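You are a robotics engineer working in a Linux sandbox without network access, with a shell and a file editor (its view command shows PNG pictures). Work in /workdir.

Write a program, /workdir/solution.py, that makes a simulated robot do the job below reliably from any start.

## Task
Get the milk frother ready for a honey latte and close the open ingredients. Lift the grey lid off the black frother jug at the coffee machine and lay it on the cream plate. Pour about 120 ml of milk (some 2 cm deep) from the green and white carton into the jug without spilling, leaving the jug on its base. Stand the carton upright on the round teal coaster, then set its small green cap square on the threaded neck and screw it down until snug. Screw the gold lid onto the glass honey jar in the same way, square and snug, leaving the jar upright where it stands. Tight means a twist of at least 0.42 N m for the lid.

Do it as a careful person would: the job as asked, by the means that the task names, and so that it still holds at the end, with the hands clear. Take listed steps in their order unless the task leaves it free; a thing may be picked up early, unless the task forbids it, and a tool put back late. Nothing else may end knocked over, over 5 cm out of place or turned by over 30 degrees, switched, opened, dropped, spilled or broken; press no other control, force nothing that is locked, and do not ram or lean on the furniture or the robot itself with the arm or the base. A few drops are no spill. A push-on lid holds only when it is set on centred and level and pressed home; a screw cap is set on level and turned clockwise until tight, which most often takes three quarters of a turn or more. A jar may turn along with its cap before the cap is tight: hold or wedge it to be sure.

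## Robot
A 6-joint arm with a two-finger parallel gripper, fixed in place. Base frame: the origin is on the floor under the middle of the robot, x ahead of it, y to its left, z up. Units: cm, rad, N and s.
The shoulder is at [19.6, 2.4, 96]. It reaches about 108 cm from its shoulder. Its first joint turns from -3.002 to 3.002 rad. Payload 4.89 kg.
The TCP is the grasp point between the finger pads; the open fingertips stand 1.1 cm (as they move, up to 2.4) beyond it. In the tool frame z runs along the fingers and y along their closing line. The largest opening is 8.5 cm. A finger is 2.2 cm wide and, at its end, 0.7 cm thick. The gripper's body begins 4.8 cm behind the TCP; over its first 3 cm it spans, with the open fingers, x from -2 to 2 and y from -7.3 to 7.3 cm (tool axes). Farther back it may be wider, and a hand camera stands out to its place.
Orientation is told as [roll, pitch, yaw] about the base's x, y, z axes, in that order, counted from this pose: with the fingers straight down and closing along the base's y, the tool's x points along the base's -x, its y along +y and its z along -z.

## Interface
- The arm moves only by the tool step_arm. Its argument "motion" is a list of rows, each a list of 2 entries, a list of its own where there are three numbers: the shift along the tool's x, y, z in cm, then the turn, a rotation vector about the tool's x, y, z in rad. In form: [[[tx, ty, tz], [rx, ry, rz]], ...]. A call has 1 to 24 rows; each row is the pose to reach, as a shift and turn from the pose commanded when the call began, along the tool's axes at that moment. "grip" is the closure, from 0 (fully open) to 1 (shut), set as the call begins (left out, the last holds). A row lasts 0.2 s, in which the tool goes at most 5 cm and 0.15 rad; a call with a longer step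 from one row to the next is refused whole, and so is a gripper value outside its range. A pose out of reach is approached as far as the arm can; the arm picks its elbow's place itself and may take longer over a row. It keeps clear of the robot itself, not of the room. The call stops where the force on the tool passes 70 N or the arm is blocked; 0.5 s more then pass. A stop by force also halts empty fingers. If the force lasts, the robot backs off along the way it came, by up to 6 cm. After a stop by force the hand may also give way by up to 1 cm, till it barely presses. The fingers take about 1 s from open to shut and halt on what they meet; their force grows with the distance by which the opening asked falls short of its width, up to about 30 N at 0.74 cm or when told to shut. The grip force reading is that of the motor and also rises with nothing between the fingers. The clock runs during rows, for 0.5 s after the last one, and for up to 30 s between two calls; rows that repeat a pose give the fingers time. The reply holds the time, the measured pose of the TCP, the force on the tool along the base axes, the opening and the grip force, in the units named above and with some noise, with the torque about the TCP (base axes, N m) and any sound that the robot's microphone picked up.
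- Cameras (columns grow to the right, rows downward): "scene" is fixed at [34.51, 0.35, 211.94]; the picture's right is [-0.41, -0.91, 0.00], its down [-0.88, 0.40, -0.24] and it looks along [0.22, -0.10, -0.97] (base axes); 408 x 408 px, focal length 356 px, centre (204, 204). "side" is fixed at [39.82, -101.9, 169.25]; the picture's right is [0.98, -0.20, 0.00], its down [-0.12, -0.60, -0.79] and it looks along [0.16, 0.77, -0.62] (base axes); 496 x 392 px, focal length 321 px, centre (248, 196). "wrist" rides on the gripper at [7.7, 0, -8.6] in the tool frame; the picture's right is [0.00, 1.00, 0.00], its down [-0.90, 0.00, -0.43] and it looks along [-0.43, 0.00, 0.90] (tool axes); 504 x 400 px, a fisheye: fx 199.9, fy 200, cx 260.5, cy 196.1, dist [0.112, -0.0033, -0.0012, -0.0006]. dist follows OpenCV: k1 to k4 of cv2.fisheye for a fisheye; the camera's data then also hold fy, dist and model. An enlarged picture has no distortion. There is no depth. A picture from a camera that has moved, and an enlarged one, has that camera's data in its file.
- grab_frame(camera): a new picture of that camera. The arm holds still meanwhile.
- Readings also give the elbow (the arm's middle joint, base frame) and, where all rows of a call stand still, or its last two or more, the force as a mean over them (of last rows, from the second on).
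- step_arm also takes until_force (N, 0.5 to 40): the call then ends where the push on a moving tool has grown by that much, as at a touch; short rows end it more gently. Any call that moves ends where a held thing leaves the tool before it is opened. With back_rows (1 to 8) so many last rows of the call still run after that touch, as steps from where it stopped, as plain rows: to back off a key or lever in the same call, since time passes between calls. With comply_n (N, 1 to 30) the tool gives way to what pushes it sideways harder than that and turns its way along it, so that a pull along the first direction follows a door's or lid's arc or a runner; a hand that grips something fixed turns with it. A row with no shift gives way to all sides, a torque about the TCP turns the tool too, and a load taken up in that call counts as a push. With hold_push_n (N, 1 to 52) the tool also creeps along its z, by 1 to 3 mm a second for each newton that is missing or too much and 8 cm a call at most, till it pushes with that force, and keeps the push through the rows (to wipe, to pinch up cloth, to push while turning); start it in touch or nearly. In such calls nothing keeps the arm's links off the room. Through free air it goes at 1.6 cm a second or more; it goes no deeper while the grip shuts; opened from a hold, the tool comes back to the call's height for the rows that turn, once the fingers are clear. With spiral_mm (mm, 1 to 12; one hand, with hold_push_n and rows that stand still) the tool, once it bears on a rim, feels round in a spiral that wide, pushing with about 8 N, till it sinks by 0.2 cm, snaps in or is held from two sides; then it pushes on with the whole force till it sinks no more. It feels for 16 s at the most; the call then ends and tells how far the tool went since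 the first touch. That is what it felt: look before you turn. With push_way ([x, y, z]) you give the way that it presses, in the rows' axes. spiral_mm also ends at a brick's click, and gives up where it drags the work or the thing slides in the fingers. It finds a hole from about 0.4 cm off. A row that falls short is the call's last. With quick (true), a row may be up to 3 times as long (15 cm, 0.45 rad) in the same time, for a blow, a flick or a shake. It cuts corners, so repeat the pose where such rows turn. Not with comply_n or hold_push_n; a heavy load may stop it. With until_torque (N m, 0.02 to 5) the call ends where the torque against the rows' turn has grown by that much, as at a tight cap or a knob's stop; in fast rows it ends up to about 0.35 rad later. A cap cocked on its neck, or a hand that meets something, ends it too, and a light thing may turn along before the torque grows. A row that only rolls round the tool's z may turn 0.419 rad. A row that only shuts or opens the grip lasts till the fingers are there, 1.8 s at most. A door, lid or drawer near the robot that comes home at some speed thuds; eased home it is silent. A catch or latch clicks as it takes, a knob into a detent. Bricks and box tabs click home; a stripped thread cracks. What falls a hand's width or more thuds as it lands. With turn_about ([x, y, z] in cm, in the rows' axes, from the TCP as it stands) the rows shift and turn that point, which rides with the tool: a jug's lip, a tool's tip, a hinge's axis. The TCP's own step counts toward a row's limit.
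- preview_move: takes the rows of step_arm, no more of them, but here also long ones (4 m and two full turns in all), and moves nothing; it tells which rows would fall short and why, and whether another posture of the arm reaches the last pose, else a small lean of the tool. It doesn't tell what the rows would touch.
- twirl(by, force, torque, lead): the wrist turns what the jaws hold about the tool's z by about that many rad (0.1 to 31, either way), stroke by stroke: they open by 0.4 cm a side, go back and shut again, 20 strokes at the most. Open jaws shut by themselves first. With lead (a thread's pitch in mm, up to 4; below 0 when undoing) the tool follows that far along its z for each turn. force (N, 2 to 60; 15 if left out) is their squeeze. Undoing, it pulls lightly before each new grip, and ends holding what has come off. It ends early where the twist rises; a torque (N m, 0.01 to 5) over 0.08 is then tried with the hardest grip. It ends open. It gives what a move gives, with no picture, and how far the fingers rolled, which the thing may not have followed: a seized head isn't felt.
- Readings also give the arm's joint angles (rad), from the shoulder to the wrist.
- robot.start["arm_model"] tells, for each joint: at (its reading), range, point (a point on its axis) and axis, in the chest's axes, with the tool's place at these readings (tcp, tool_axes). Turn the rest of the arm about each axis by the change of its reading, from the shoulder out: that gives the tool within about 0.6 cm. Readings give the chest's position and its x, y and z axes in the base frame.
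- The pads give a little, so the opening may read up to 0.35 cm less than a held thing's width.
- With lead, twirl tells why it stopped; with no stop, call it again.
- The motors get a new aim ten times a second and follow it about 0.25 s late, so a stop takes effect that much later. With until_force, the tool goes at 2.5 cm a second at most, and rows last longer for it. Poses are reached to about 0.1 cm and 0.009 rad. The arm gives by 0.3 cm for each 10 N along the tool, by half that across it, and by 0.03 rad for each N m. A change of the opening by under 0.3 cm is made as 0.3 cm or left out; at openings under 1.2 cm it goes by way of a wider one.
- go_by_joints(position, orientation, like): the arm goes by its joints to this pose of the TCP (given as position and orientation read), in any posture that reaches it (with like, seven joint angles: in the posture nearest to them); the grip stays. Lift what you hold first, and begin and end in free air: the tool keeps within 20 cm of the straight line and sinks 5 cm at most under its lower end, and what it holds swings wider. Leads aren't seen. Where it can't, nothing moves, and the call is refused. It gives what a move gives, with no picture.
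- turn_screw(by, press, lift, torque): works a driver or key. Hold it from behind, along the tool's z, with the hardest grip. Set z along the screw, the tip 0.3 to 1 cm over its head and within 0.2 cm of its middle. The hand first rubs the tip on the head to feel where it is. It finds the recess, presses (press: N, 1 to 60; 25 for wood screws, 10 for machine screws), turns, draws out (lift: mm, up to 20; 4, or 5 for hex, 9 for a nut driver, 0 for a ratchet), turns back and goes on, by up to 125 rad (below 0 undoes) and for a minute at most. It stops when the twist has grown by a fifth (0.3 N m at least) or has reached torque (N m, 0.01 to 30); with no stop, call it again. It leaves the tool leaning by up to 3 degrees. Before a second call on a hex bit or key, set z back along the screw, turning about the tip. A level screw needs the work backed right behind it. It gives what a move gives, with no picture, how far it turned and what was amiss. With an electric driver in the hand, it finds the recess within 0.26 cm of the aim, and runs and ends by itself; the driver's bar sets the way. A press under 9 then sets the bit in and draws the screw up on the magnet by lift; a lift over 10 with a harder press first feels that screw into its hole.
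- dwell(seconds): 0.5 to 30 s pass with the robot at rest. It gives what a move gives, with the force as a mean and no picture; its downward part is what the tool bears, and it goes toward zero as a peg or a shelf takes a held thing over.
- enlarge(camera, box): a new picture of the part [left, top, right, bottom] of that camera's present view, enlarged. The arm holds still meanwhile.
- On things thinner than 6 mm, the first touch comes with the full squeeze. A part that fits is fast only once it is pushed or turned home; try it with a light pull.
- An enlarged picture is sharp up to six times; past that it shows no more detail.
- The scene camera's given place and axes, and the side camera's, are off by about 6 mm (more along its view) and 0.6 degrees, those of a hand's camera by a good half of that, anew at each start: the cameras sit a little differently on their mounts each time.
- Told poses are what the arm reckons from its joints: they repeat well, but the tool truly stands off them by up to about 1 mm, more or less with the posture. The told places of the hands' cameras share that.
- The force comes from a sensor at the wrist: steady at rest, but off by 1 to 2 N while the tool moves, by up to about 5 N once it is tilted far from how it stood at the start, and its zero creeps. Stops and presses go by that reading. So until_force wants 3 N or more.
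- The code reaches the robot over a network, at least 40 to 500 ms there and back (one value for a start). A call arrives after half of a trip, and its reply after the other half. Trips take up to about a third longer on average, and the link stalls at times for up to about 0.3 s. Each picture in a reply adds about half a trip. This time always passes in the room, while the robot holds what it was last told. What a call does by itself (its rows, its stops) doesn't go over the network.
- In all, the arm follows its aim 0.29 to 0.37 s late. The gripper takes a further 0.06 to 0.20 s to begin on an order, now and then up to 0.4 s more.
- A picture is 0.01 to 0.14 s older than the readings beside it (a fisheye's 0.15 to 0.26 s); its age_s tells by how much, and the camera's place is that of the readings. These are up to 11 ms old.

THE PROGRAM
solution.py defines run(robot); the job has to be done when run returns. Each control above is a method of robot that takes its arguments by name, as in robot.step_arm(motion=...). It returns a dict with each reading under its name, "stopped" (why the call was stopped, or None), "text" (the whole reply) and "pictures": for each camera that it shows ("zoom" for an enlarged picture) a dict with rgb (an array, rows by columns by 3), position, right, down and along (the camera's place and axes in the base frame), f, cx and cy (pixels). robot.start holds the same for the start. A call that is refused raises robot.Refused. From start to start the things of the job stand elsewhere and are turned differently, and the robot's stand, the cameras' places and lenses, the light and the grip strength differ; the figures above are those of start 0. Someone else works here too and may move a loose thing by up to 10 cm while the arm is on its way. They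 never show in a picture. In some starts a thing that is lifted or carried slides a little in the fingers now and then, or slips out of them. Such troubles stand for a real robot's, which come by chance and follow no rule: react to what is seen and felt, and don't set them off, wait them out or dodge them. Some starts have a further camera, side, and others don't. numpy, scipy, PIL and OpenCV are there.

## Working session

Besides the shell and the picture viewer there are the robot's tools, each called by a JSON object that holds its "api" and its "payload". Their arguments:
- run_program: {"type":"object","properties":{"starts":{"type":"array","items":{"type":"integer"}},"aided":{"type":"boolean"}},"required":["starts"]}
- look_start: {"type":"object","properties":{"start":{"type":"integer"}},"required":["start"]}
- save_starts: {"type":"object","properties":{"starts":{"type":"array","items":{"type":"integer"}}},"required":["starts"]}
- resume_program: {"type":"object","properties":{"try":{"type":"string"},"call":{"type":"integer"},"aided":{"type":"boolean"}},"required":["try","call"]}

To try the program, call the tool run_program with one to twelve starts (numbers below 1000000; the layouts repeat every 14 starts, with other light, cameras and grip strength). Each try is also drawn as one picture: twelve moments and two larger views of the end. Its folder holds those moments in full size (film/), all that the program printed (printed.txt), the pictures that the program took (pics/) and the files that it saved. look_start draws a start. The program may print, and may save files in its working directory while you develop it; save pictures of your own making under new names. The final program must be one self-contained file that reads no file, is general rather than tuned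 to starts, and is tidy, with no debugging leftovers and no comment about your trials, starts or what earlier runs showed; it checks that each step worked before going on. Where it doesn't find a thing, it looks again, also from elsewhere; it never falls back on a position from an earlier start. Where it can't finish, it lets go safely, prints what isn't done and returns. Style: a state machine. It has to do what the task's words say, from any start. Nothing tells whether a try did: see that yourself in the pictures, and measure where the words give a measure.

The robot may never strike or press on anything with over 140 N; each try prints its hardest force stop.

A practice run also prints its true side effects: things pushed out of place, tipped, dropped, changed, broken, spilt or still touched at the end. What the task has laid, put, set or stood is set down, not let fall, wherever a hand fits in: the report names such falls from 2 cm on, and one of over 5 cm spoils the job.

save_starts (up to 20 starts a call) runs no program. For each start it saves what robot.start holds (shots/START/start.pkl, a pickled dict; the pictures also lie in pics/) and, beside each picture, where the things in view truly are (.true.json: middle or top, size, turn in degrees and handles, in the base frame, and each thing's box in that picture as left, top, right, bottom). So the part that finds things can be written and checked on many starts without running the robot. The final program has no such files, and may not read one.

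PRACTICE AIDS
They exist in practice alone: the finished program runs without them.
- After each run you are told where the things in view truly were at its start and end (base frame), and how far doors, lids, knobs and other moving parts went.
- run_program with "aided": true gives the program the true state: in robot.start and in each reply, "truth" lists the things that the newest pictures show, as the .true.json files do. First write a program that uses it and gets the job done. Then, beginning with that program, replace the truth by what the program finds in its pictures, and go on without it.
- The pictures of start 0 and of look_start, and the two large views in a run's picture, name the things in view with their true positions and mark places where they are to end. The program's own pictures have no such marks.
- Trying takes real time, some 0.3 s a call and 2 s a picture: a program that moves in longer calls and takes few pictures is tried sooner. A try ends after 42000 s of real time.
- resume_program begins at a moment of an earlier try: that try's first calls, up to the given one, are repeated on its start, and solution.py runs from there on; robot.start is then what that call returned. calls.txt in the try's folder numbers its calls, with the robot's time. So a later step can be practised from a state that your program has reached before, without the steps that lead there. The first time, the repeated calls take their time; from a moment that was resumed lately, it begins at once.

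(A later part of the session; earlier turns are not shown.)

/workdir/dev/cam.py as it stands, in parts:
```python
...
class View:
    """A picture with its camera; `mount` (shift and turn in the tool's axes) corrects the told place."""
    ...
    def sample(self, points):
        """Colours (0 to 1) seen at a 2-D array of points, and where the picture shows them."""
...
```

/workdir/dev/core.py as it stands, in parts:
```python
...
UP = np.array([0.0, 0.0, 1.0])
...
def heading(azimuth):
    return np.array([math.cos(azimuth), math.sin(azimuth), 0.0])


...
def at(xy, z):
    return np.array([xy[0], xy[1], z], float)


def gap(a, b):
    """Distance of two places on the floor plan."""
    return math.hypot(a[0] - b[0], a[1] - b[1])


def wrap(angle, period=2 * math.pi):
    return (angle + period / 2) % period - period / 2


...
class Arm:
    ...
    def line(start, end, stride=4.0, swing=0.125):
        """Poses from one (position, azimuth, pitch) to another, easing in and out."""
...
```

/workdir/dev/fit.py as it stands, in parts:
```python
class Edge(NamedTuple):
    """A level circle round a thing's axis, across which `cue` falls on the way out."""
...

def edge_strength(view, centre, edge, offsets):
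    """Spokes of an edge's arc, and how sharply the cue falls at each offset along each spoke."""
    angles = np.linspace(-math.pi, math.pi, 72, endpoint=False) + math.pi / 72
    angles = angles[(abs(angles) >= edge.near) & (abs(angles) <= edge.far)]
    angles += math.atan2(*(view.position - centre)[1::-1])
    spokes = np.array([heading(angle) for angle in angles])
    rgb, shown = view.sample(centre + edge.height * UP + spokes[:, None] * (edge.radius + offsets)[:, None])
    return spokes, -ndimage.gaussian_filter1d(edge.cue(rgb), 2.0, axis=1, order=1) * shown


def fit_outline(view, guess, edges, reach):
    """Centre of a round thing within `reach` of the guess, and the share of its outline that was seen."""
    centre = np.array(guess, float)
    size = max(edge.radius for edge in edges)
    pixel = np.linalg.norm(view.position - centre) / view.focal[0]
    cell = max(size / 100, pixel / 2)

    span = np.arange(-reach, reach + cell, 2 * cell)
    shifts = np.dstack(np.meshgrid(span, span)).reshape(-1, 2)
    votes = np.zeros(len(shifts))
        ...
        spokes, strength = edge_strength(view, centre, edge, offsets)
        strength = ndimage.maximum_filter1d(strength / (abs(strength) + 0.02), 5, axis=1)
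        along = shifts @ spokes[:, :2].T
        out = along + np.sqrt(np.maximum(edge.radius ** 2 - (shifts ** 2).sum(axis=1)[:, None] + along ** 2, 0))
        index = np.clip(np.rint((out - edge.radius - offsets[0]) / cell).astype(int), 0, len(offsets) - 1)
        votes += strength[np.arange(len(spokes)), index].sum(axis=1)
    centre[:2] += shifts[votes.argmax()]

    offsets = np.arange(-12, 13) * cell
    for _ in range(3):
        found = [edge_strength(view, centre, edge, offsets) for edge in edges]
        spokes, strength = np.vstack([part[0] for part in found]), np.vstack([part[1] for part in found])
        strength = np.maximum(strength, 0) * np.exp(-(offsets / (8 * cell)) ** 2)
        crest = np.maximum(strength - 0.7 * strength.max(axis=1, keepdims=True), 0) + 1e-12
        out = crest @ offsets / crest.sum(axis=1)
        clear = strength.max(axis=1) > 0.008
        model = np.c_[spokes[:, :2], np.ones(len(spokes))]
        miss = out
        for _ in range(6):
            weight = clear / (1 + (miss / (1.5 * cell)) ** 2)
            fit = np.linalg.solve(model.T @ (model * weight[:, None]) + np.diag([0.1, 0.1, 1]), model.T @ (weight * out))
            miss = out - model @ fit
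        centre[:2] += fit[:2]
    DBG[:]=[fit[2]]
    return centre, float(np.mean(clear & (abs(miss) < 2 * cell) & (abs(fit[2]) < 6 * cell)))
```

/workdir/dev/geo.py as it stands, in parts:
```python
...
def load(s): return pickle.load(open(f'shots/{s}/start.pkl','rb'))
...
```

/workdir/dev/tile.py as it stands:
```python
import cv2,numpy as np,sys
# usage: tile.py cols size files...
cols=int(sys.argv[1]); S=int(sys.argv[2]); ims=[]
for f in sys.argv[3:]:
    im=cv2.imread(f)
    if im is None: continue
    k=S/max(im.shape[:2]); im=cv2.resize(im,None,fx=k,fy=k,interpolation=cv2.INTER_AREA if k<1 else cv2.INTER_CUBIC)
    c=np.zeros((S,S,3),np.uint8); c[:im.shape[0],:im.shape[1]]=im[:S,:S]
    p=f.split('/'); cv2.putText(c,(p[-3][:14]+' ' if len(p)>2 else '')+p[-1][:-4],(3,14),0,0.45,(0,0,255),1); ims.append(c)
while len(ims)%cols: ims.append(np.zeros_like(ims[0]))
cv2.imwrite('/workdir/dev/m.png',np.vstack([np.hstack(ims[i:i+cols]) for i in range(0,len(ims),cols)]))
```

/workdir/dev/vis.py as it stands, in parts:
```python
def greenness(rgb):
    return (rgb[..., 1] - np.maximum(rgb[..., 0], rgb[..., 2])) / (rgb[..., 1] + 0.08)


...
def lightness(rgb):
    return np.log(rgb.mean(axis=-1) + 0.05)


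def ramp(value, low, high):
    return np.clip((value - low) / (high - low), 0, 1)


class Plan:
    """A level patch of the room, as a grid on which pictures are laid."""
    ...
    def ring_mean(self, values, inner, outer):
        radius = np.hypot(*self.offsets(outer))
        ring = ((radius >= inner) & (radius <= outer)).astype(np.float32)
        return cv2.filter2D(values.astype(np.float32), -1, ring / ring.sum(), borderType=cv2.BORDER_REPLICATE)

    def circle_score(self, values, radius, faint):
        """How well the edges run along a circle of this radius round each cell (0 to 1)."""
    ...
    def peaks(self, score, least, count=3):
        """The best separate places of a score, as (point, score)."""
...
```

```bash
cd /workdir; python - <<'EOF'
s=open('dev/fit.py').read()
s=s.replace('''    """Centre of a round thing within `reach` of the guess, and the share of its outline that was seen."""''','''    """Finds a round thing within `reach` of the guess."""''')
s=s.replace('''        model = np.c_[spokes[:, :2], np.ones(len(spokes))]
''','''        model = np.c_[spokes[:, :2], radii / size]
''').replace('''    offsets = np.arange(-12, 13) * cell
    for _ in range(3):
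        found = [edge_strength(view, centre, edge, offsets) for edge in edges]
''','''    offsets = np.arange(-12, 13) * cell
    for _ in range(3):
        found = [edge_strength(view, centre, edge, offsets) for edge in edges]
        radii = np.hstack([np.full(len(part[0]), edge.radius) for part, edge in zip(found, edges)])
''').replace('''    DBG[:]=[fit[2]]
    return centre, float(np.mean(clear & (abs(miss) < 2 * cell) & (abs(fit[2]) < 6 * cell)))''','''    support = np.mean(clear & (abs(miss) < 2 * cell) & (abs(fit[2]) < 6 * cell))
    return Fit(centre, float(support), fit[2] / size)''')
s=s.replace('''def edge_strength''','''class Fit(NamedTuple):
    centre: np.ndarray
    support: float                   # share of the outline that was seen
    growth: float                    # by what part it looks too large


def edge_strength''',1)
open('dev/fit.py','w').write(s)
EOF
cat > dev/t5.py <<'EOF'
from typing import Callable,NamedTuple
for f in ('core','cam','vis','fit'): exec(open(f'dev/{f}.py').read())
import pickle,glob,sys
DIRS=sorted(glob.glob('runs/011_start*')+glob.glob('runs/012_start*'))
DATA={}
for D in DIRS:
    DATA[D.split('start')[1]]={r['tag']:r for r in pickle.load(open(D+'/rec.pkl','rb'))}
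def darkness(rgb): return 1-rgb.min(axis=-1)
NECK=[Edge(1.61,-1.03,whiteness,0,2.2),Edge(1.07,0,whiteness,2.75),Edge(0.94,0,darkness,0,0.9)]
def calib(R,edges=NECK,verbose=False):
  m=np.zeros(6)
  for it in range(3):
    A=[];b=[];q=[]
    for k in range(4):
        r=R['neck%d_z'%k]; T=at(r['truth']['milk carton']['centre'],114.8); v=View(r['pic'],r['axes'],m)
        f=fit_outline(v,T,edges,1.0); q.append(f)
        A.append(np.c_[np.eye(2),-r['axes'][:2,:2]]); b.append(f.centre[:2])
    A=np.vstack(A); b=np.hstack(b); x=np.linalg.lstsq(A,b,rcond=None)[0]
    m[:2]+=x[2:]
    if it<2: m[2]+=np.mean([f.growth for f in q])*(v.position[2]-114.3)
  if verbose: print('c err',(x[:2]-T[:2]).round(2),'mount',m[:3].round(2),'res %.3f'%np.abs(A@x-b).max(),'sup',np.round([f.support for f in q],2),'dr',np.round([f.growth for f in q],3))
  return m
M={s:calib(R,verbose=__name__=='__main__' and len(sys.argv)>1) for s,R in DATA.items()}
def test(tags,key,z,edges,reach=1.0,quiet=False):
    E=[]
    for s,R in DATA.items():
      for tag in tags.split(','):
        if tag not in R: continue
        r=R[tag]; v=View(r['pic'],r['axes'],M[s]); T=at(r['truth'][key]['centre'],z)
        f=fit_outline(v,T+[reach*.4,-reach*.4,0],edges,reach); u=v.position-T; u[2]=0; u/=np.linalg.norm(u); e=f.centre-T
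        E.append([e@u,np.cross(u,e)[2],f.support,f.growth,int(s)])
    E=np.array(E); print(tags,'n',len(E),'toward/side mean',E[:,:2].mean(0).round(3),'sd',E[:,:2].std(0).round(3),'max',np.abs(E[:,:2]).max().round(2),'sup min/med',E[:,2].min().round(2),np.median(E[:,2]).round(2),'growth',E[:,3].mean().round(3),E[:,3].std().round(3))
    return E
EOF
python dev/t5.py v; python -c "
exec(open('dev/t5.py').read())
print(np.mean(list(M.values()),0).round(2))"
```

```text
c err [ 0.04 -0.08] mount [-0.25  0.1  -0.09] res 0.008 sup [1. 1. 1. 1.] dr [ 0.001 -0.001 -0.001  0.001]
c err [ 0.05 -0.05] mount [-0.17 -0.03  0.21] res 0.012 sup [1. 1. 1. 1.] dr [-0.    -0.001  0.001  0.001]
c err [0.05 0.01] mount [-0.22  0.28  0.01] res 0.025 sup [1. 1. 1. 1.] dr [-0.001  0.    -0.002  0.003]
c err [0.06 0.06] mount [-0.22 -0.05 -0.37] res 0.022 sup [1.  0.9 1.  1. ] dr [-0.     0.001 -0.002  0.   ]
c err [ 0.01 -0.11] mount [0.16 0.24 0.31] res 0.011 sup [1. 1. 1. 1.] dr [ 0.     0.001  0.    -0.001]
c err [ 0.02 -0.03] mount [ 0.28  0.1  -0.41] res 0.008 sup [1. 1. 1. 1.] dr [ 0.002  0.    -0.002 -0.   ]
c err [ 0.03 -0.05] mount [-0.27  0.24 -0.02] res 0.012 sup [1. 1. 1. 1.] dr [ 0.002 -0.    -0.001 -0.   ]
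c err [0.04 0.  ] mount [-0.17 -0.13 -0.27] res 0.010 sup [1. 1. 1. 1.] dr [-0.001  0.001  0.    -0.001]
c err [ 0.04 -0.01] mount [ 0.22 -0.3  -0.5 ] res 0.014 sup [1. 1. 1. 1.] dr [ 0.     0.001 -0.001 -0.002]
c err [0.06 0.  ] mount [-0.  -0.  -0.1] res 0.008 sup [1. 1. 1. 1.] dr [-0.     0.001  0.001 -0.002]
c err [0.04 0.06] mount [-0.24 -0.24  0.31] res 0.020 sup [1. 1. 1. 1.] dr [ 0.003 -0.001 -0.001 -0.   ]
c err [0.01 0.05] mount [ 0.24  0.07 -0.16] res 0.024 sup [1. 1. 1. 1.] dr [-0.002 -0.     0.     0.001]
c err [ 0.04 -0.08] mount [ 0.25 -0.25 -0.03] res 0.016 sup [1. 1. 1. 1.] dr [ 0.002 -0.001  0.001 -0.001]
c err [-0.02  0.05] mount [-0.02  0.14 -0.46] res 0.019 sup [0.99 1.   1.   1.  ] dr [ 0.001  0.001 -0.003  0.   ]
[-0.03  0.01 -0.11  0.    0.    0.  ]
```

```bash
cd /workdir; sed -i 's/NECK=\[Edge(1.61,-1.03,whiteness,0,2.2),Edge(1.07,0,whiteness,2.75),Edge(0.94,0,darkness,0,0.9)\]/NECK=[Edge(1.6,-1.03,whiteness,0,2.2),Edge(1.06,0,whiteness,2.75),Edge(0.935,0,darkness,0,0.9)]/' dev/t5.py
cat > dev/t6.py <<'EOF'
exec(open('dev/t5.py').read())
def shine(rgb): return rgb[...,:2].min(axis=-1)
def dull(rgb): return -shine(rgb)
print('neck'); test('carton_hi_z','milk carton',114.8,NECK); test('carton_hi','milk carton',114.8,NECK)
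print('jar')
for e in ([Edge(2.9,0,shine)],[Edge(2.6,0,dull)],[Edge(2.6,0,dull,1.0)],[Edge(2.9,0,shine),Edge(2.6,0,dull,1.0)]):
    test('jar_lo_z','preserve jar',99.9,e); test('jar_hi_z','preserve jar',99.9,e)
print('gold')
for e in ([Edge(2.95,0,shine)],[Edge(2.95,0,lambda c: c[...,0]+c[...,1]-c[...,2])]):
    test('gold_lo_z','gold',93,e); test('gold_hi_z','gold',93,e)
print('cap')
g=lambda c: 2*(c[...,1]-np.maximum(c[...,0],c[...,2]))
for e in ([Edge(1.33,0,g,1.7)],[Edge(1.35,-1.0,g,0,1.4)],[Edge(1.33,0,g,1.7),Edge(1.35,-1.0,g,0,1.4)]):
    test('cap_lo_z','cap',92.5,e); test('cap_hi_z','cap',92.5,e)
print('coaster')
test('coaster_hi_z','coaster',92.3,[Edge(5,0,tealness,1.6),Edge(5,-0.8,tealness,0,1.5)],2)
test('coaster_hi','coaster',92.3,[Edge(5,0,tealness,1.6),Edge(5,-0.8,tealness,0,1.5)],2)
print('plate')
test('plate_hi_z','side plate',93.8,[Edge(9.5,0,whiteness)],2)
test('plate_hi','side plate',93.8,[Edge(9.5,0,whiteness)],2)
test('s1,s2','side plate',93.8,[Edge(9.5,0,whiteness)],2)
EOF
python dev/t6.py
```

```text
neck
carton_hi_z n 14 toward/side mean [-0.05   0.013] sd [0.027 0.06 ] max 0.12 sup min/med 0.9 0.96 growth 0.005 0.003
carton_hi n 14 toward/side mean [-0.081  0.033] sd [0.032 0.06 ] max 0.14 sup min/med 0.94 1.0 growth 0.016 0.003
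jar
jar_lo_z n 10 toward/side mean [0.02  0.025] sd [0.029 0.054] max 0.11 sup min/med 0.96 1.0 growth 0.031 0.001
jar_hi_z n 14 toward/side mean [-0.027  0.033] sd [0.077 0.102] max 0.24 sup min/med 0.97 1.0 growth 0.037 0.001
jar_lo_z n 10 toward/side mean [-0.121  0.023] sd [0.034 0.056] max 0.17 sup min/med 0.69 0.85 growth 0.015 0.005
jar_hi_z n 14 toward/side mean [-0.124  0.042] sd [0.072 0.101] max 0.24 sup min/med 0.65 0.81 growth 0.019 0.004
jar_lo_z n 10 toward/side mean [-0.063  0.023] sd [0.026 0.054] max 0.11 sup min/med 0.94 0.96 growth 0.028 0.003
jar_hi_z n 14 toward/side mean [-0.049  0.038] sd [0.08  0.102] max 0.24 sup min/med 0.9 1.0 growth 0.035 0.004
jar_lo_z n 10 toward/side mean [0.    0.025] sd [0.029 0.053] max 0.11 sup min/med 0.93 0.97 growth 0.033 0.001
jar_hi_z n 14 toward/side mean [-0.031  0.035] sd [0.077 0.102] max 0.24 sup min/med 0.93 1.0 growth 0.038 0.001
gold
gold_lo_z n 13 toward/side mean [0.001 0.008] sd [0.047 0.05 ] max 0.13 sup min/med 1.0 1.0 growth 0.01 0.002
gold_hi_z n 14 toward/side mean [-0.049  0.058] sd [0.089 0.144] max 0.36 sup min/med 1.0 1.0 growth 0.013 0.001
gold_lo_z n 13 toward/side mean [-0.003  0.007] sd [0.047 0.049] max 0.13 sup min/med 1.0 1.0 growth 0.011 0.002
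gold_hi_z n 14 toward/side mean [-0.044  0.057] sd [0.089 0.144] max 0.37 sup min/med 1.0 1.0 growth 0.013 0.001
cap
cap_lo_z n 10 toward/side mean [0.005 0.036] sd [0.035 0.044] max 0.12 sup min/med 1.0 1.0 growth -0.032 0.003
cap_hi_z n 14 toward/side mean [-0.018  0.038] sd [0.09  0.146] max 0.33 sup min/med 1.0 1.0 growth -0.013 0.001
cap_lo_z n 10 toward/side mean [-0.057  0.038] sd [0.037 0.045] max 0.13 sup min/med 1.0 1.0 growth 0.008 0.001
cap_hi_z n 14 toward/side mean [-0.038  0.05 ] sd [0.093 0.15 ] max 0.34 sup min/med 0.94 1.0 growth 0.001 0.002
cap_lo_z n 10 toward/side mean [0.012 0.037] sd [0.037 0.044] max 0.12 sup min/med 0.92 0.95 growth -0.027 0.002
cap_hi_z n 14 toward/side mean [-0.013  0.043] sd [0.092 0.147] max 0.33 sup min/med 1.0 1.0 growth -0.011 0.002
coaster
coaster_hi_z n 14 toward/side mean [-0.065  0.037] sd [0.091 0.154] max 0.35 sup min/med 0.96 1.0 growth -0.001 0.002
coaster_hi n 14 toward/side mean [-0.101  0.052] sd [0.111 0.149] max 0.36 sup min/med 1.0 1.0 growth 0.024 0.004
plate
plate_hi_z n 14 toward/side mean [0.268 0.017] sd [0.192 0.161] max 0.69 sup min/med 0.74 1.0 growth -0.017 0.003
plate_hi n 14 toward/side mean [0.27  0.023] sd [0.183 0.156] max 0.67 sup min/med 0.76 1.0 growth -0.008 0.002
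s1,s2 n 28 toward/side mean [0.282 0.019] sd [0.233 0.196] max 0.89 sup min/med 0.81 1.0 growth -0.002 0.004
```

```bash
cd /workdir; cat > dev/t4.py <<'EOF'
import sys
A=sys.argv[1:]; sys.argv=sys.argv[:1]
exec(open('dev/t5.py').read())
tags,key,z,r0,r1=A[0].split(','),A[1],*map(float,A[2:5]); N=int(A[5]) if len(A)>5 else 5
ims=[]
for tag in tags:
  for s,R in list(DATA.items())[:N]:
    if tag not in R: continue
    r=R[tag]; v=View(r['pic'],r['axes'],M[s]); T=at(r['truth'][key]['centre'],z)
    a0=math.atan2(*(v.position-T)[1::-1]); u=heading(a0); w=heading(a0+math.pi/2)
    t=np.linspace(-r1,r1,300); P=T+t[:,None,None]*-u+t[None,:,None]*w
    rgb,_=v.sample(P); im=(rgb[:,:,::-1]*255).astype(np.uint8).copy()
    for a in np.arange(0,6.28,0.2): cv2.circle(im,(int(150+r0/r1*150*math.cos(a)),int(150+r0/r1*150*math.sin(a))),1,(255,0,255),-1)
    ims.append(im)
while len(ims)%5: ims.append(np.zeros_like(ims[0]))
cv2.imwrite('dev/m.png',np.vstack([np.hstack(ims[i:i+5]) for i in range(0,len(ims),5)]))
EOF
python dev/t4.py s4,jug1_z,jug2_z 'frother lid' 117.2 4.6 7
```

```text
(no output)
```

View /workdir/dev/m.png

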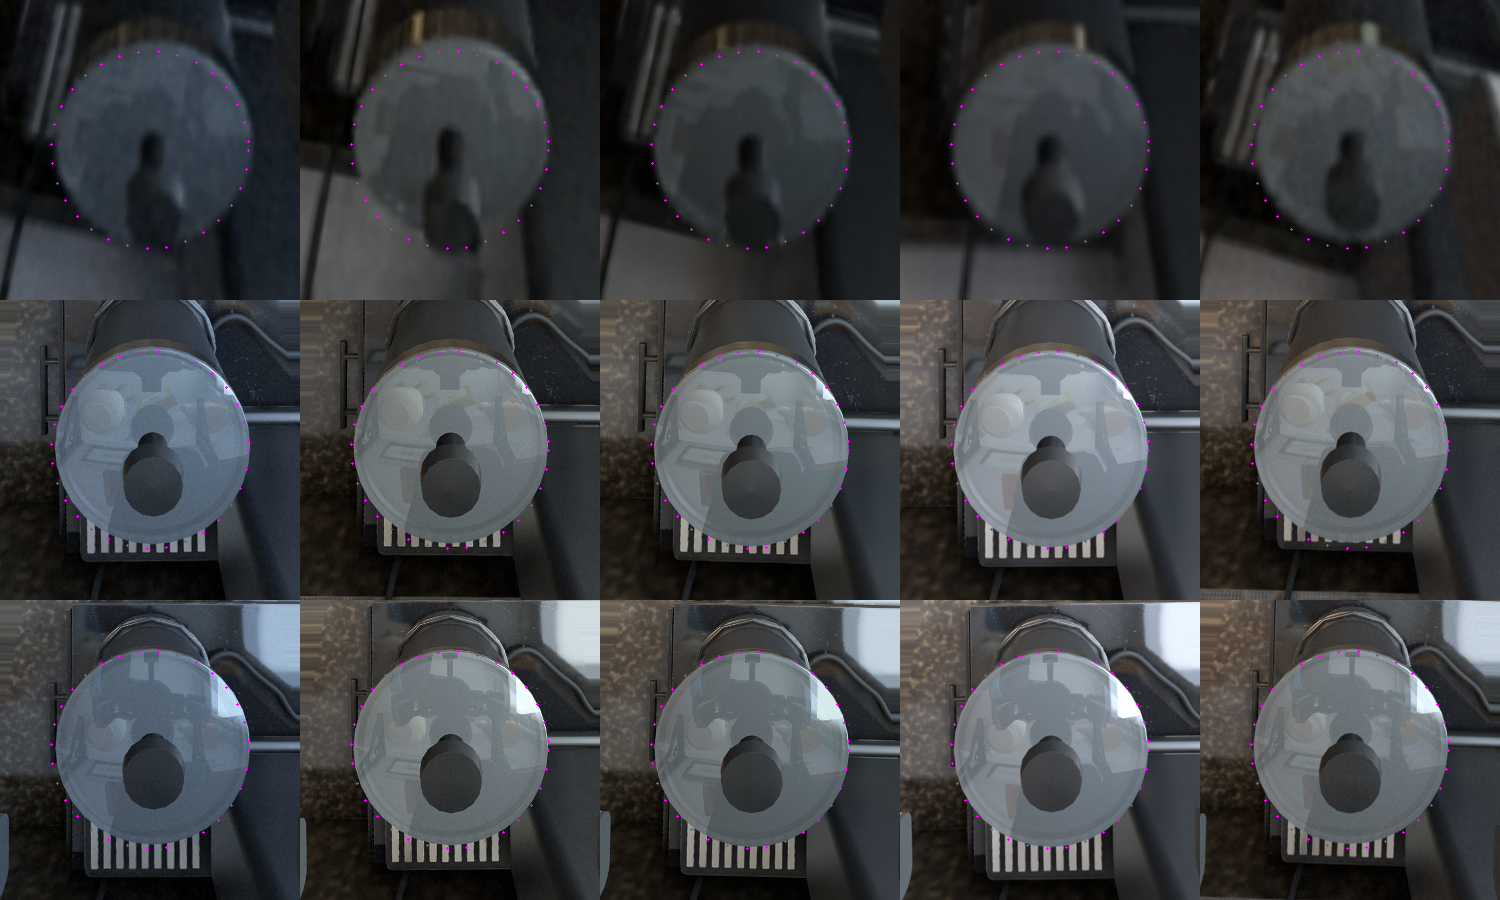

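```bash
cd /workdir; cat > dev/t6.py <<'EOF'
exec(open('dev/t5.py').read())
def shine(rgb): return rgb[...,:2].min(axis=-1)
def dull(rgb): return -shine(rgb)
def light(rgb): return 0.5*lightness(rgb)
def shade(rgb): return -0.5*lightness(rgb)
for tag in ('jug2_z','jug1_z','jug1','s4'):
  test(tag,'frother lid',117.2,[Edge(4.53,0,light)])
  test(tag,'frother lid',117.2,[Edge(1.27,2.6,shade,0.9)])
  test(tag,'frother lid',117.2,[Edge(4.53,0,light),Edge(1.27,2.6,shade,0.9)])
JL=[Edge(4.53,0,light),Edge(1.27,2.6,shade,0.9)]
def jug_score(plan, rgb):
    light=lightness(rgb)
    lid = plan.ring_mean(light,3.0,4.2)-plan.ring_mean(light,4.9,5.6)
    return plan.circle_score(light, 4.55, 0.025)*(1 - ramp(plan.ring_mean(rgb.max(axis=-1), 0, 4.0), 0.6, 0.85))+0.3*np.clip(lid,-0.5,0.3)
for s,R in DATA.items():
    T=np.array(R['jug2']['truth']['frother lid']['centre']); plan=Plan((45,100,0,35),117.2,0.25); out=[]
    for tag in('s4','s3'):
      r=R[tag]; v=View(r['pic'],r['axes'],M[s]); rgb,shown=v.sample(plan.points); rgb[~shown]=.25
      for p,sc in plan.peaks(jug_score(plan,rgb)*shown,0.0,3):
        f=fit_outline(v,p,JL,1.0); out.append('%s%.2f/%.2f'%('*' if gap(f.centre,T)<1 else ' ',sc,f.support))
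      out.append('|')
    print(s,*out)
EOF
python dev/t6.py
```

```text
jug2_z n 14 toward/side mean [0.072 0.045] sd [0.05  0.035] max 0.16 sup min/med 0.85 0.88 growth 0.007 0.002
jug2_z n 14 toward/side mean [0.092 0.037] sd [0.056 0.039] max 0.19 sup min/med 0.56 0.75 growth -0.034 0.015
jug2_z n 14 toward/side mean [0.108 0.036] sd [0.048 0.036] max 0.19 sup min/med 0.81 0.86 growth 0.004 0.002
jug1_z n 14 toward/side mean [0.107 0.044] sd [0.066 0.04 ] max 0.24 sup min/med 0.85 0.88 growth 0.01 0.002
jug1_z n 14 toward/side mean [0.09  0.032] sd [0.068 0.039] max 0.25 sup min/med 0.6 0.88 growth -0.043 0.011
jug1_z n 14 toward/side mean [0.14  0.035] sd [0.063 0.04 ] max 0.26 sup min/med 0.81 0.85 growth 0.008 0.002
jug1 n 14 toward/side mean [0.106 0.056] sd [0.068 0.037] max 0.24 sup min/med 0.81 0.9 growth 0.017 0.003
jug1 n 14 toward/side mean [0.12  0.036] sd [0.057 0.043] max 0.23 sup min/med 0.92 0.94 growth -0.054 0.01
jug1 n 14 toward/side mean [0.166 0.047] sd [0.061 0.037] max 0.28 sup min/med 0.65 0.84 growth 0.013 0.002
s4 n 14 toward/side mean [0.232 0.077] sd [0.174 0.065] max 0.67 sup min/med 0.57 0.86 growth 0.029 0.005
s4 n 14 toward/side mean [0.029 0.019] sd [0.199 0.079] max 0.44 sup min/med 0.63 0.88 growth -0.083 0.011
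s4 n 14 toward/side mean [0.238 0.059] sd [0.165 0.064] max 0.62 sup min/med 0.53 0.77 growth 0.026 0.005
1 *0.81/0.77  0.43/0.40  0.42/0.23 |  0.62/0.40  0.45/0.21 *0.43/0.46 |
3 *0.77/0.73  0.39/0.37  0.38/0.19 | *0.79/0.52  0.52/0.41  0.49/0.29 |
14 *0.84/0.79  0.43/0.28  0.41/0.20 |  0.62/0.52 *0.52/0.52  0.47/0.25 |
16 *0.91/0.82  0.53/0.20  0.44/0.23 | *0.86/0.73  0.52/0.44  0.45/0.23 |
18 *0.92/0.82  0.42/0.17  0.41/0.35 |  0.58/0.47 *0.52/0.39  0.51/0.28 |
19  0.58/0.31 *0.55/0.56  0.38/0.34 |  0.57/0.54 *0.56/0.45  0.40/0.43 |
20 *0.86/0.75  0.47/0.42  0.42/0.31 |  0.63/0.31  0.54/0.44  0.49/0.25 |
21 *0.77/0.61  0.43/0.35  0.40/0.31 |  0.65/0.42 *0.53/0.38  0.39/0.33 |
22 *0.91/0.81  0.50/0.19  0.46/0.23 |  0.55/0.52 *0.53/0.55  0.52/0.28 |
23 *0.85/0.77  0.43/0.23  0.41/0.29 |  0.59/0.52  0.47/0.27  0.41/0.27 |
24 *0.93/0.83  0.44/0.21  0.39/0.31 | *0.82/0.60  0.47/0.52  0.43/0.24 |
25 *0.75/0.76  0.43/0.35  0.43/0.26 | *0.76/0.58  0.51/0.28  0.49/0.31 |
26 *0.88/0.83  0.40/0.35  0.39/0.19 | *0.78/0.60  0.44/0.44  0.42/0.36 |
27 *0.91/0.74  0.50/0.18  0.45/0.29 |  0.59/0.42  0.48/0.25 *0.48/0.51 |
```

```bash
cd /workdir; cat > dev/t6.py <<'EOF'
exec(open('dev/t5.py').read())
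def carton_yaw(view,top,H=3.45,dz=-1.5):
    yaws=np.arange(0,math.pi/2,0.01); along=np.linspace(-2.8,2.8,15)
    score=0
    for side in range(4):
        out=np.array([heading(y+side*math.pi/2) for y in yaws]); side_way=np.cross(UP,out)
        g=[ramp(greenness(view.sample(top+dz*UP+(H+d)*out[:,None]+along[:,None]*side_way[:,None])[0]),0,0.3) for d in (-0.3,-0.15,0.15,0.3)]
        score=score+(g[0]+g[1]-g[2]-g[3]).mean(axis=1)/8
    score=ndimage.gaussian_filter1d(score,3,mode='wrap')
    return yaws[score.argmax()],score.max()
for tag in('carton_hi_z','carton_hi','neck1'):
 for H,dz in((3.45,-1.5),(3.45,-2.0),(3.3,-1.5),(3.3,-2.0),(3.3,-2.5)):
  E=[]
  for s,R in DATA.items():
    r=R[tag]; v=View(r['pic'],r['axes'],M[s]); t=r['truth']['milk carton']; f=fit_outline(v,at(t['centre'],114.8),NECK,1)
    y,sc=carton_yaw(v,f.centre,H,dz); E.append([math.degrees(wrap(y-math.radians(t['yaw']),math.pi/2)),sc])
  E=np.array(E); print(tag,H,dz,E[:,0].round(1),E[:,1].min().round(2),E[:,1].mean().round(2))
EOF
python dev/t6.py
```

```text
carton_hi_z 3.45 -1.5 [-0.1 -0.4 -0.5 -0.1 -0.6  0.6  0.6 -0.1  0.5  0.5 -0.2  0.3 -0.4 -0.1] 0.62 0.79
carton_hi_z 3.45 -2.0 [-0.1 -1.   3.   0.4 -0.6  0.   0.6 -3.6  0.5 -0.1 -0.2  3.1 -0.4  0.4] 0.5 0.57
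carton_hi_z 3.3 -1.5 [-0.1  0.2 -0.5  0.4 -0.1  0.   0.6  0.4  0.5  1.1 -0.8  0.9 -0.4  0.4] 0.54 0.62
carton_hi_z 3.3 -2.0 [-2.9  1.3  4.7 -0.7 -2.3  0.6  0.1 -2.4  5.6  5.1 -0.8  1.4  1.9  0.4] 0.37 0.4
carton_hi_z 3.3 -2.5 [-1.2  0.2  5.9 -3.  -0.6  1.2  0.1 -0.1 -0.1 -0.1 -1.4  0.3 -0.4  1.6] 0.25 0.33
carton_hi 3.45 -1.5 [ 0.5 -0.4 -0.5  0.4 -0.1  0.6  1.2 -0.1  0.5  1.1  0.3  0.3 -1.  -0.1] 0.6 0.75
carton_hi 3.45 -2.0 [-0.7 -1.   2.4 -0.1  0.5  0.6  1.2 -0.7  3.3  1.6 -0.8  0.9  0.1 -0.1] 0.47 0.54
carton_hi 3.3 -1.5 [-0.1  0.7  0.7  0.4 -0.1  0.6  0.6  1.   2.2  1.1 -0.2  0.9  0.1  0.4] 0.47 0.57
carton_hi 3.3 -2.0 [-2.4  0.2  4.7 -0.1 -0.1  1.8 -1.7 -0.1  5.6  3.3 -4.8  2.   1.9  4.4] 0.29 0.38
carton_hi 3.3 -2.5 [-1.8 -0.4  5.9  6.8  6.3  4.1 -0.5 -0.1  0.5 -0.1 -7.7  1.4  0.7  9. ] 0.23 0.3
neck1 3.45 -1.5 [-0.1  0.7  0.1 -0.1 -0.6  0.6  0.1 -0.7  1.   1.1  0.3  0.9 -0.4  0.4] 0.53 0.72
neck1 3.45 -2.0 [-1.8 -3.3  4.7 -0.1 -1.8  0.   1.2  1.6 -3.   3.9  2.1  3.1  1.9 -2.4] 0.44 0.47
neck1 3.3 -1.5 [-0.1  1.3  1.2  0.4 -0.1  0.6  0.6  0.4  1.   1.1  0.9  0.3  0.1 -0.1] 0.46 0.56
neck1 3.3 -2.0 [-1.2 -2.1  5.3  2.7  1.7  1.8  9.8  0.4 -0.1  1.1 -0.8  1.4  0.1 -1.9] 0.28 0.36
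neck1 3.3 -2.5 [-0.1 -0.4 12.2  9.6  1.1  1.2 -8.  -0.1 -1.2 -1.8  0.3  2.6 -4.4 -1.3] 0.19 0.29
```

```bash
cd /workdir
cat > dev/t6.py <<'EOF'
exec(open('dev/t5.py').read())
L={}
for s,R in DATA.items():
    recs=list(R.values()); T=recs[-1]['truth']; row=[]; L[int(s)%14]={}
    for k in ('frother jug','milk carton','preserve jar','side plate','coaster','gold','cap'):
        c=T[k]['centre']; row.append('%s(%4.0f,%4.0f|%2.0f)'%(k.split()[-1][:3],c[0],c[1],math.hypot(c[0]-6,c[1]))); L[int(s)%14][k.split()[-1]]=c[:2]
        prev=None
        for r in recs:
            if k in r['truth']:
                p=r['truth'][k]['centre']
                if prev is not None and gap(p,prev)>0.3: print('   moved',s,k,r['tag'],prev,p)
                prev=p
    L[int(s)%14]['yaw']=T['milk carton']['yaw']
    print('%2d'%(int(s)%14),*row,'yaw %d'%(T['milk carton']['yaw']%90))
pickle.dump(L,open('dev/layouts.pkl','wb'))
EOF
python dev/t6.py; ls runs/012_start14; cat runs/012_start14/calls.txt | head -5
```

```text
 1 jug(  72,  19|69) car(  51, -16|48) jar(  70, -13|66) pla(  88, -35|89) coa(  43, -44|58) gol(  48,   0|42) cap(  50, -30|53) yaw 23
 3 jug(  72,  24|70) car(  43,  -9|38) jar(  65,  -9|60) pla(  80, -29|80) coa(  49, -39|58) gol(  48,   5|42) cap(  50, -25|51) yaw 60
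 0 jug(  72,  19|69) car(  56, -22|55) jar(  80, -15|75) pla(  83, -35|85) coa(  45, -57|69) gol(  48,   0|42) cap(  50, -30|53) yaw 87
 2 jug(  67,  19|64) car(  58, -25|58) jar(  82,  -3|76) pla(  72, -46|80) coa(  41, -56|66) gol(  43,   0|37) cap(  45, -30|49) yaw 7
 4 jug(  72,  14|68) car(  74,  -9|68) jar(  85, -15|80) pla(  90, -41|93) coa(  46, -53|67) gol(  48,  -5|42) cap(  50, -35|56) yaw 86
 5 jug(  77,  24|75) car(  66, -22|63) jar(  66,   2|60) pla(  83, -42|87) coa(  43, -61|72) gol(  53,   5|47) cap(  55, -25|55) yaw 71
 6 jug(  72,  19|69) car(  50,  -9|45) jar(  73, -12|68) pla(  75, -34|77) coa(  38, -51|60) gol(  48,   0|42) cap(  50, -30|53) yaw 24
 7 jug(  77,  24|75) car(  46, -11|42) jar(  63, -20|60) pla(  90, -34|90) coa(  47, -41|58) gol(  53,   5|47) cap(  55, -25|55) yaw 54
 8 jug(  72,  19|69) car(  48, -16|45) jar(  74,  -5|68) pla(  86, -33|86) coa(  46, -60|72) gol(  48,   0|42) cap(  50, -30|53) yaw 70
 9 jug(  72,  19|69) car(  58, -16|55) jar(  62,   3|56) pla(  85, -38|88) coa(  45, -42|57) gol(  48,   0|42) cap(  50, -30|53) yaw 74
10 jug(  67,  19|64) car(  38, -21|39) jar(  79, -16|75) pla(  69, -34|72) coa(  38, -59|67) gol(  43,   0|37) cap(  45, -30|49) yaw 18
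11 jug(  72,  24|70) car(  78, -17|73) jar(  62,   2|56) pla(  85, -36|87) coa(  52, -44|64) gol(  48,   5|42) cap(  50, -25|51) yaw 53
12 jug(  67,  19|64) car(  56,   4|50) jar(  77, -10|71) pla(  69, -47|79) coa(  37, -48|57) gol(  43,   0|37) cap(  45, -30|49) yaw 56
13 jug(  72,  19|69) car(  39, -31|46) jar(  60,  -8|54) pla(  78, -45|85) coa(  44, -59|70) gol(  48,   0|42) cap(  50, -30|53) yaw 3
calls.txt
film
film.png
pics
printed.txt
rec.pkl
solution.py
1 3.1 s step_arm
2 5.6 s step_arm
3 5.7 s grab_frame
4 8.1 s step_arm
5 8.2 s grab_frame
```

```bash
cd /workdir; ls runs/009_start0/pics | tail -22 | tr '\n' ' '; cat runs/009_start0/pics/142_zoom.json; python dev/tile.py 3 500 runs/005_start0/pics/033_zoom.png runs/009_start0/pics/135_zoom.png runs/009_start0/pics/142_zoom.png
```

```text
132_zoom.json 132_zoom.png 134_wrist.json 134_wrist.png 135_zoom.json 135_zoom.png 137_wrist.json 137_wrist.png 138_zoom.json 138_zoom.png 141_wrist.json 141_wrist.png 142_zoom.json 142_zoom.png 146_wrist.json 146_wrist.png 147_zoom.json 147_zoom.png 148_wrist.json 148_wrist.png 149_zoom.json 149_zoom.png {"position": [71.92, 10.22, 135.55], "right": [-1.0, 0.0054, 0.0022], "down": [0.0058, 0.9023, 0.431], "along": [0.0003, 0.431, -0.9023], "f": 1072.7, "cx": 257.7, "cy": 328.2, "age_s": 0.221}
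```

View /workdir/dev/m.png

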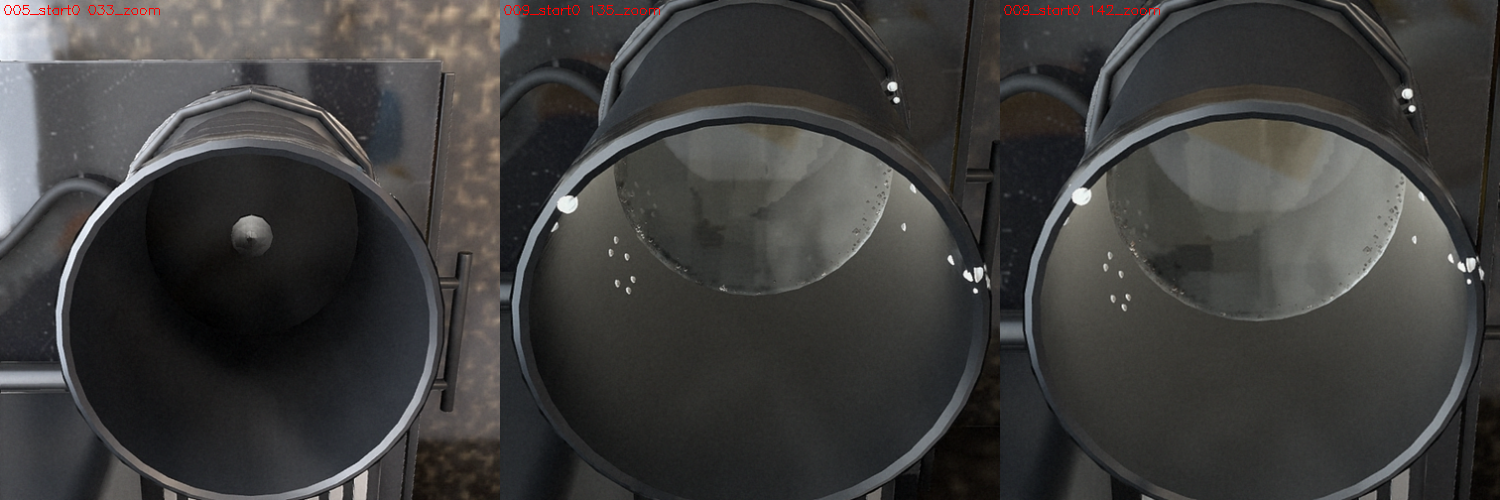

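```bash
cd /workdir; cat > dev/t7.py <<'EOF'
from typing import Callable,NamedTuple
for f in ('core','cam','vis','fit'): exec(open(f'dev/{f}.py').read())
import json,sys
from PIL import Image
def load(p):
    d=json.load(open(p+'.json')); d['rgb']=np.array(Image.open(p+'.png').convert('RGB')); return View(d)
def light(rgb): return 0.5*lightness(rgb)
def shade(rgb): return -0.5*lightness(rgb)
for p in ['runs/005_start0/pics/033_zoom']+['runs/009_start0/pics/%d_zoom'%k for k in (132,135,138,142,147)]:
    v=load(p); J=np.array([72,19.2,116.8])
    f=fit_outline(v,J,[Edge(4.45,0,light,0,2.4),Edge(4.25,0,shade,0,1.2)],1.0)
    fo=fit_outline(v,f.centre,[Edge(4.45,0,light,0,2.6)],0.1); fi=fit_outline(v,f.centre,[Edge(4.2,0,shade,0,3.2)],0.1)
    best=[]
    for r in np.arange(3.6,4.4,0.03):
      for z in np.arange(104,109,0.04):
        sp,st=edge_strength(v,at(fo.centre,z),Edge(r,0,light if '009' in p else shade,1.3),np.arange(-8,9)*0.02)
        st=st[:,8]; best.append((np.mean(st/(abs(st)+0.01)),r,z))
    print(p[-8:],v.position.round(1),'rim',fo.centre.round(2),round(4.45*(1+fo.growth),2),round(fo.support,2),'inner',fi.centre.round(2),round(4.2*(1+fi.growth),2),round(fi.support,2),'deep',np.round(max(best),2))
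EOF
python dev/t7.py
```

```text
033_zoom [ 72.   13.4 132.6] rim [ 72.04  19.16 116.8 ] 4.45 0.85 inner [ 72.04  19.18 116.8 ] 4.19 1.0 deep [  0.35   4.02 108.88]
132_zoom [ 71.9  13.3 132.5] rim [ 72.    19.15 116.8 ] 4.45 0.83 inner [ 72.01  19.15 116.8 ] 4.24 0.78 deep [  0.49   4.17 107.8 ]
135_zoom [ 71.9  11.2 129.5] rim [ 72.04  19.16 116.8 ] 4.45 0.7 inner [ 72.01  19.07 116.8 ] 4.22 0.76 deep [  0.42   4.17 107.6 ]
138_zoom [ 72.    8.4 129.5] rim [ 72.03  19.16 116.8 ] 4.48 0.82 inner [ 72.02  19.08 116.8 ] 4.22 0.81 deep [  0.43   4.02 107.88]
142_zoom [ 71.9  10.2 135.6] rim [ 72.    19.23 116.8 ] 4.44 0.75 inner [ 71.98  19.16 116.8 ] 4.25 0.74 deep [  0.42   4.23 107.56]
147_zoom [ 64.3  19.1 129.5] rim [ 71.99  19.2  116.8 ] 4.38 0.63 inner [ 72.01  19.12 116.8 ] 4.21 0.67 deep [  0.35   3.63 107.84]
```

```bash
cd /workdir; cat > dev/t8.py <<'EOF'
exec(open('dev/t7.py').read().split("for p in")[0])
ims=[]
for p in ['runs/005_start0/pics/033_zoom','runs/009_start0/pics/132_zoom','runs/009_start0/pics/142_zoom']:
    v=load(p); J=np.array([72,19.2,116.8])
    fo=fit_outline(v,J,[Edge(4.45,0,light,0,2.6),Edge(4.2,0,shade,1.0)],0.6)
    zs=np.arange(110,103,-0.02); an=np.linspace(-2.2,2.2,450)+math.pi/2
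    P=fo.centre*[1,1,0]+4.2*np.array([heading(a) for a in an])[None]+zs[:,None,None]*UP
    rgb,_=v.sample(P); im=np.clip(rgb[:,:,::-1]/np.percentile(rgb,97)*255,0,255).astype(np.uint8).copy()
    for z in range(104,110): y=int((110-z)/0.02); cv2.line(im,(0,y),(15,y),(0,0,255)); cv2.putText(im,str(z),(18,y+4),0,.4,(0,0,255))
    ims.append(im)
cv2.imwrite('dev/m.png',np.hstack(ims))
EOF
python dev/t8.py
```

```text
(no output)
```

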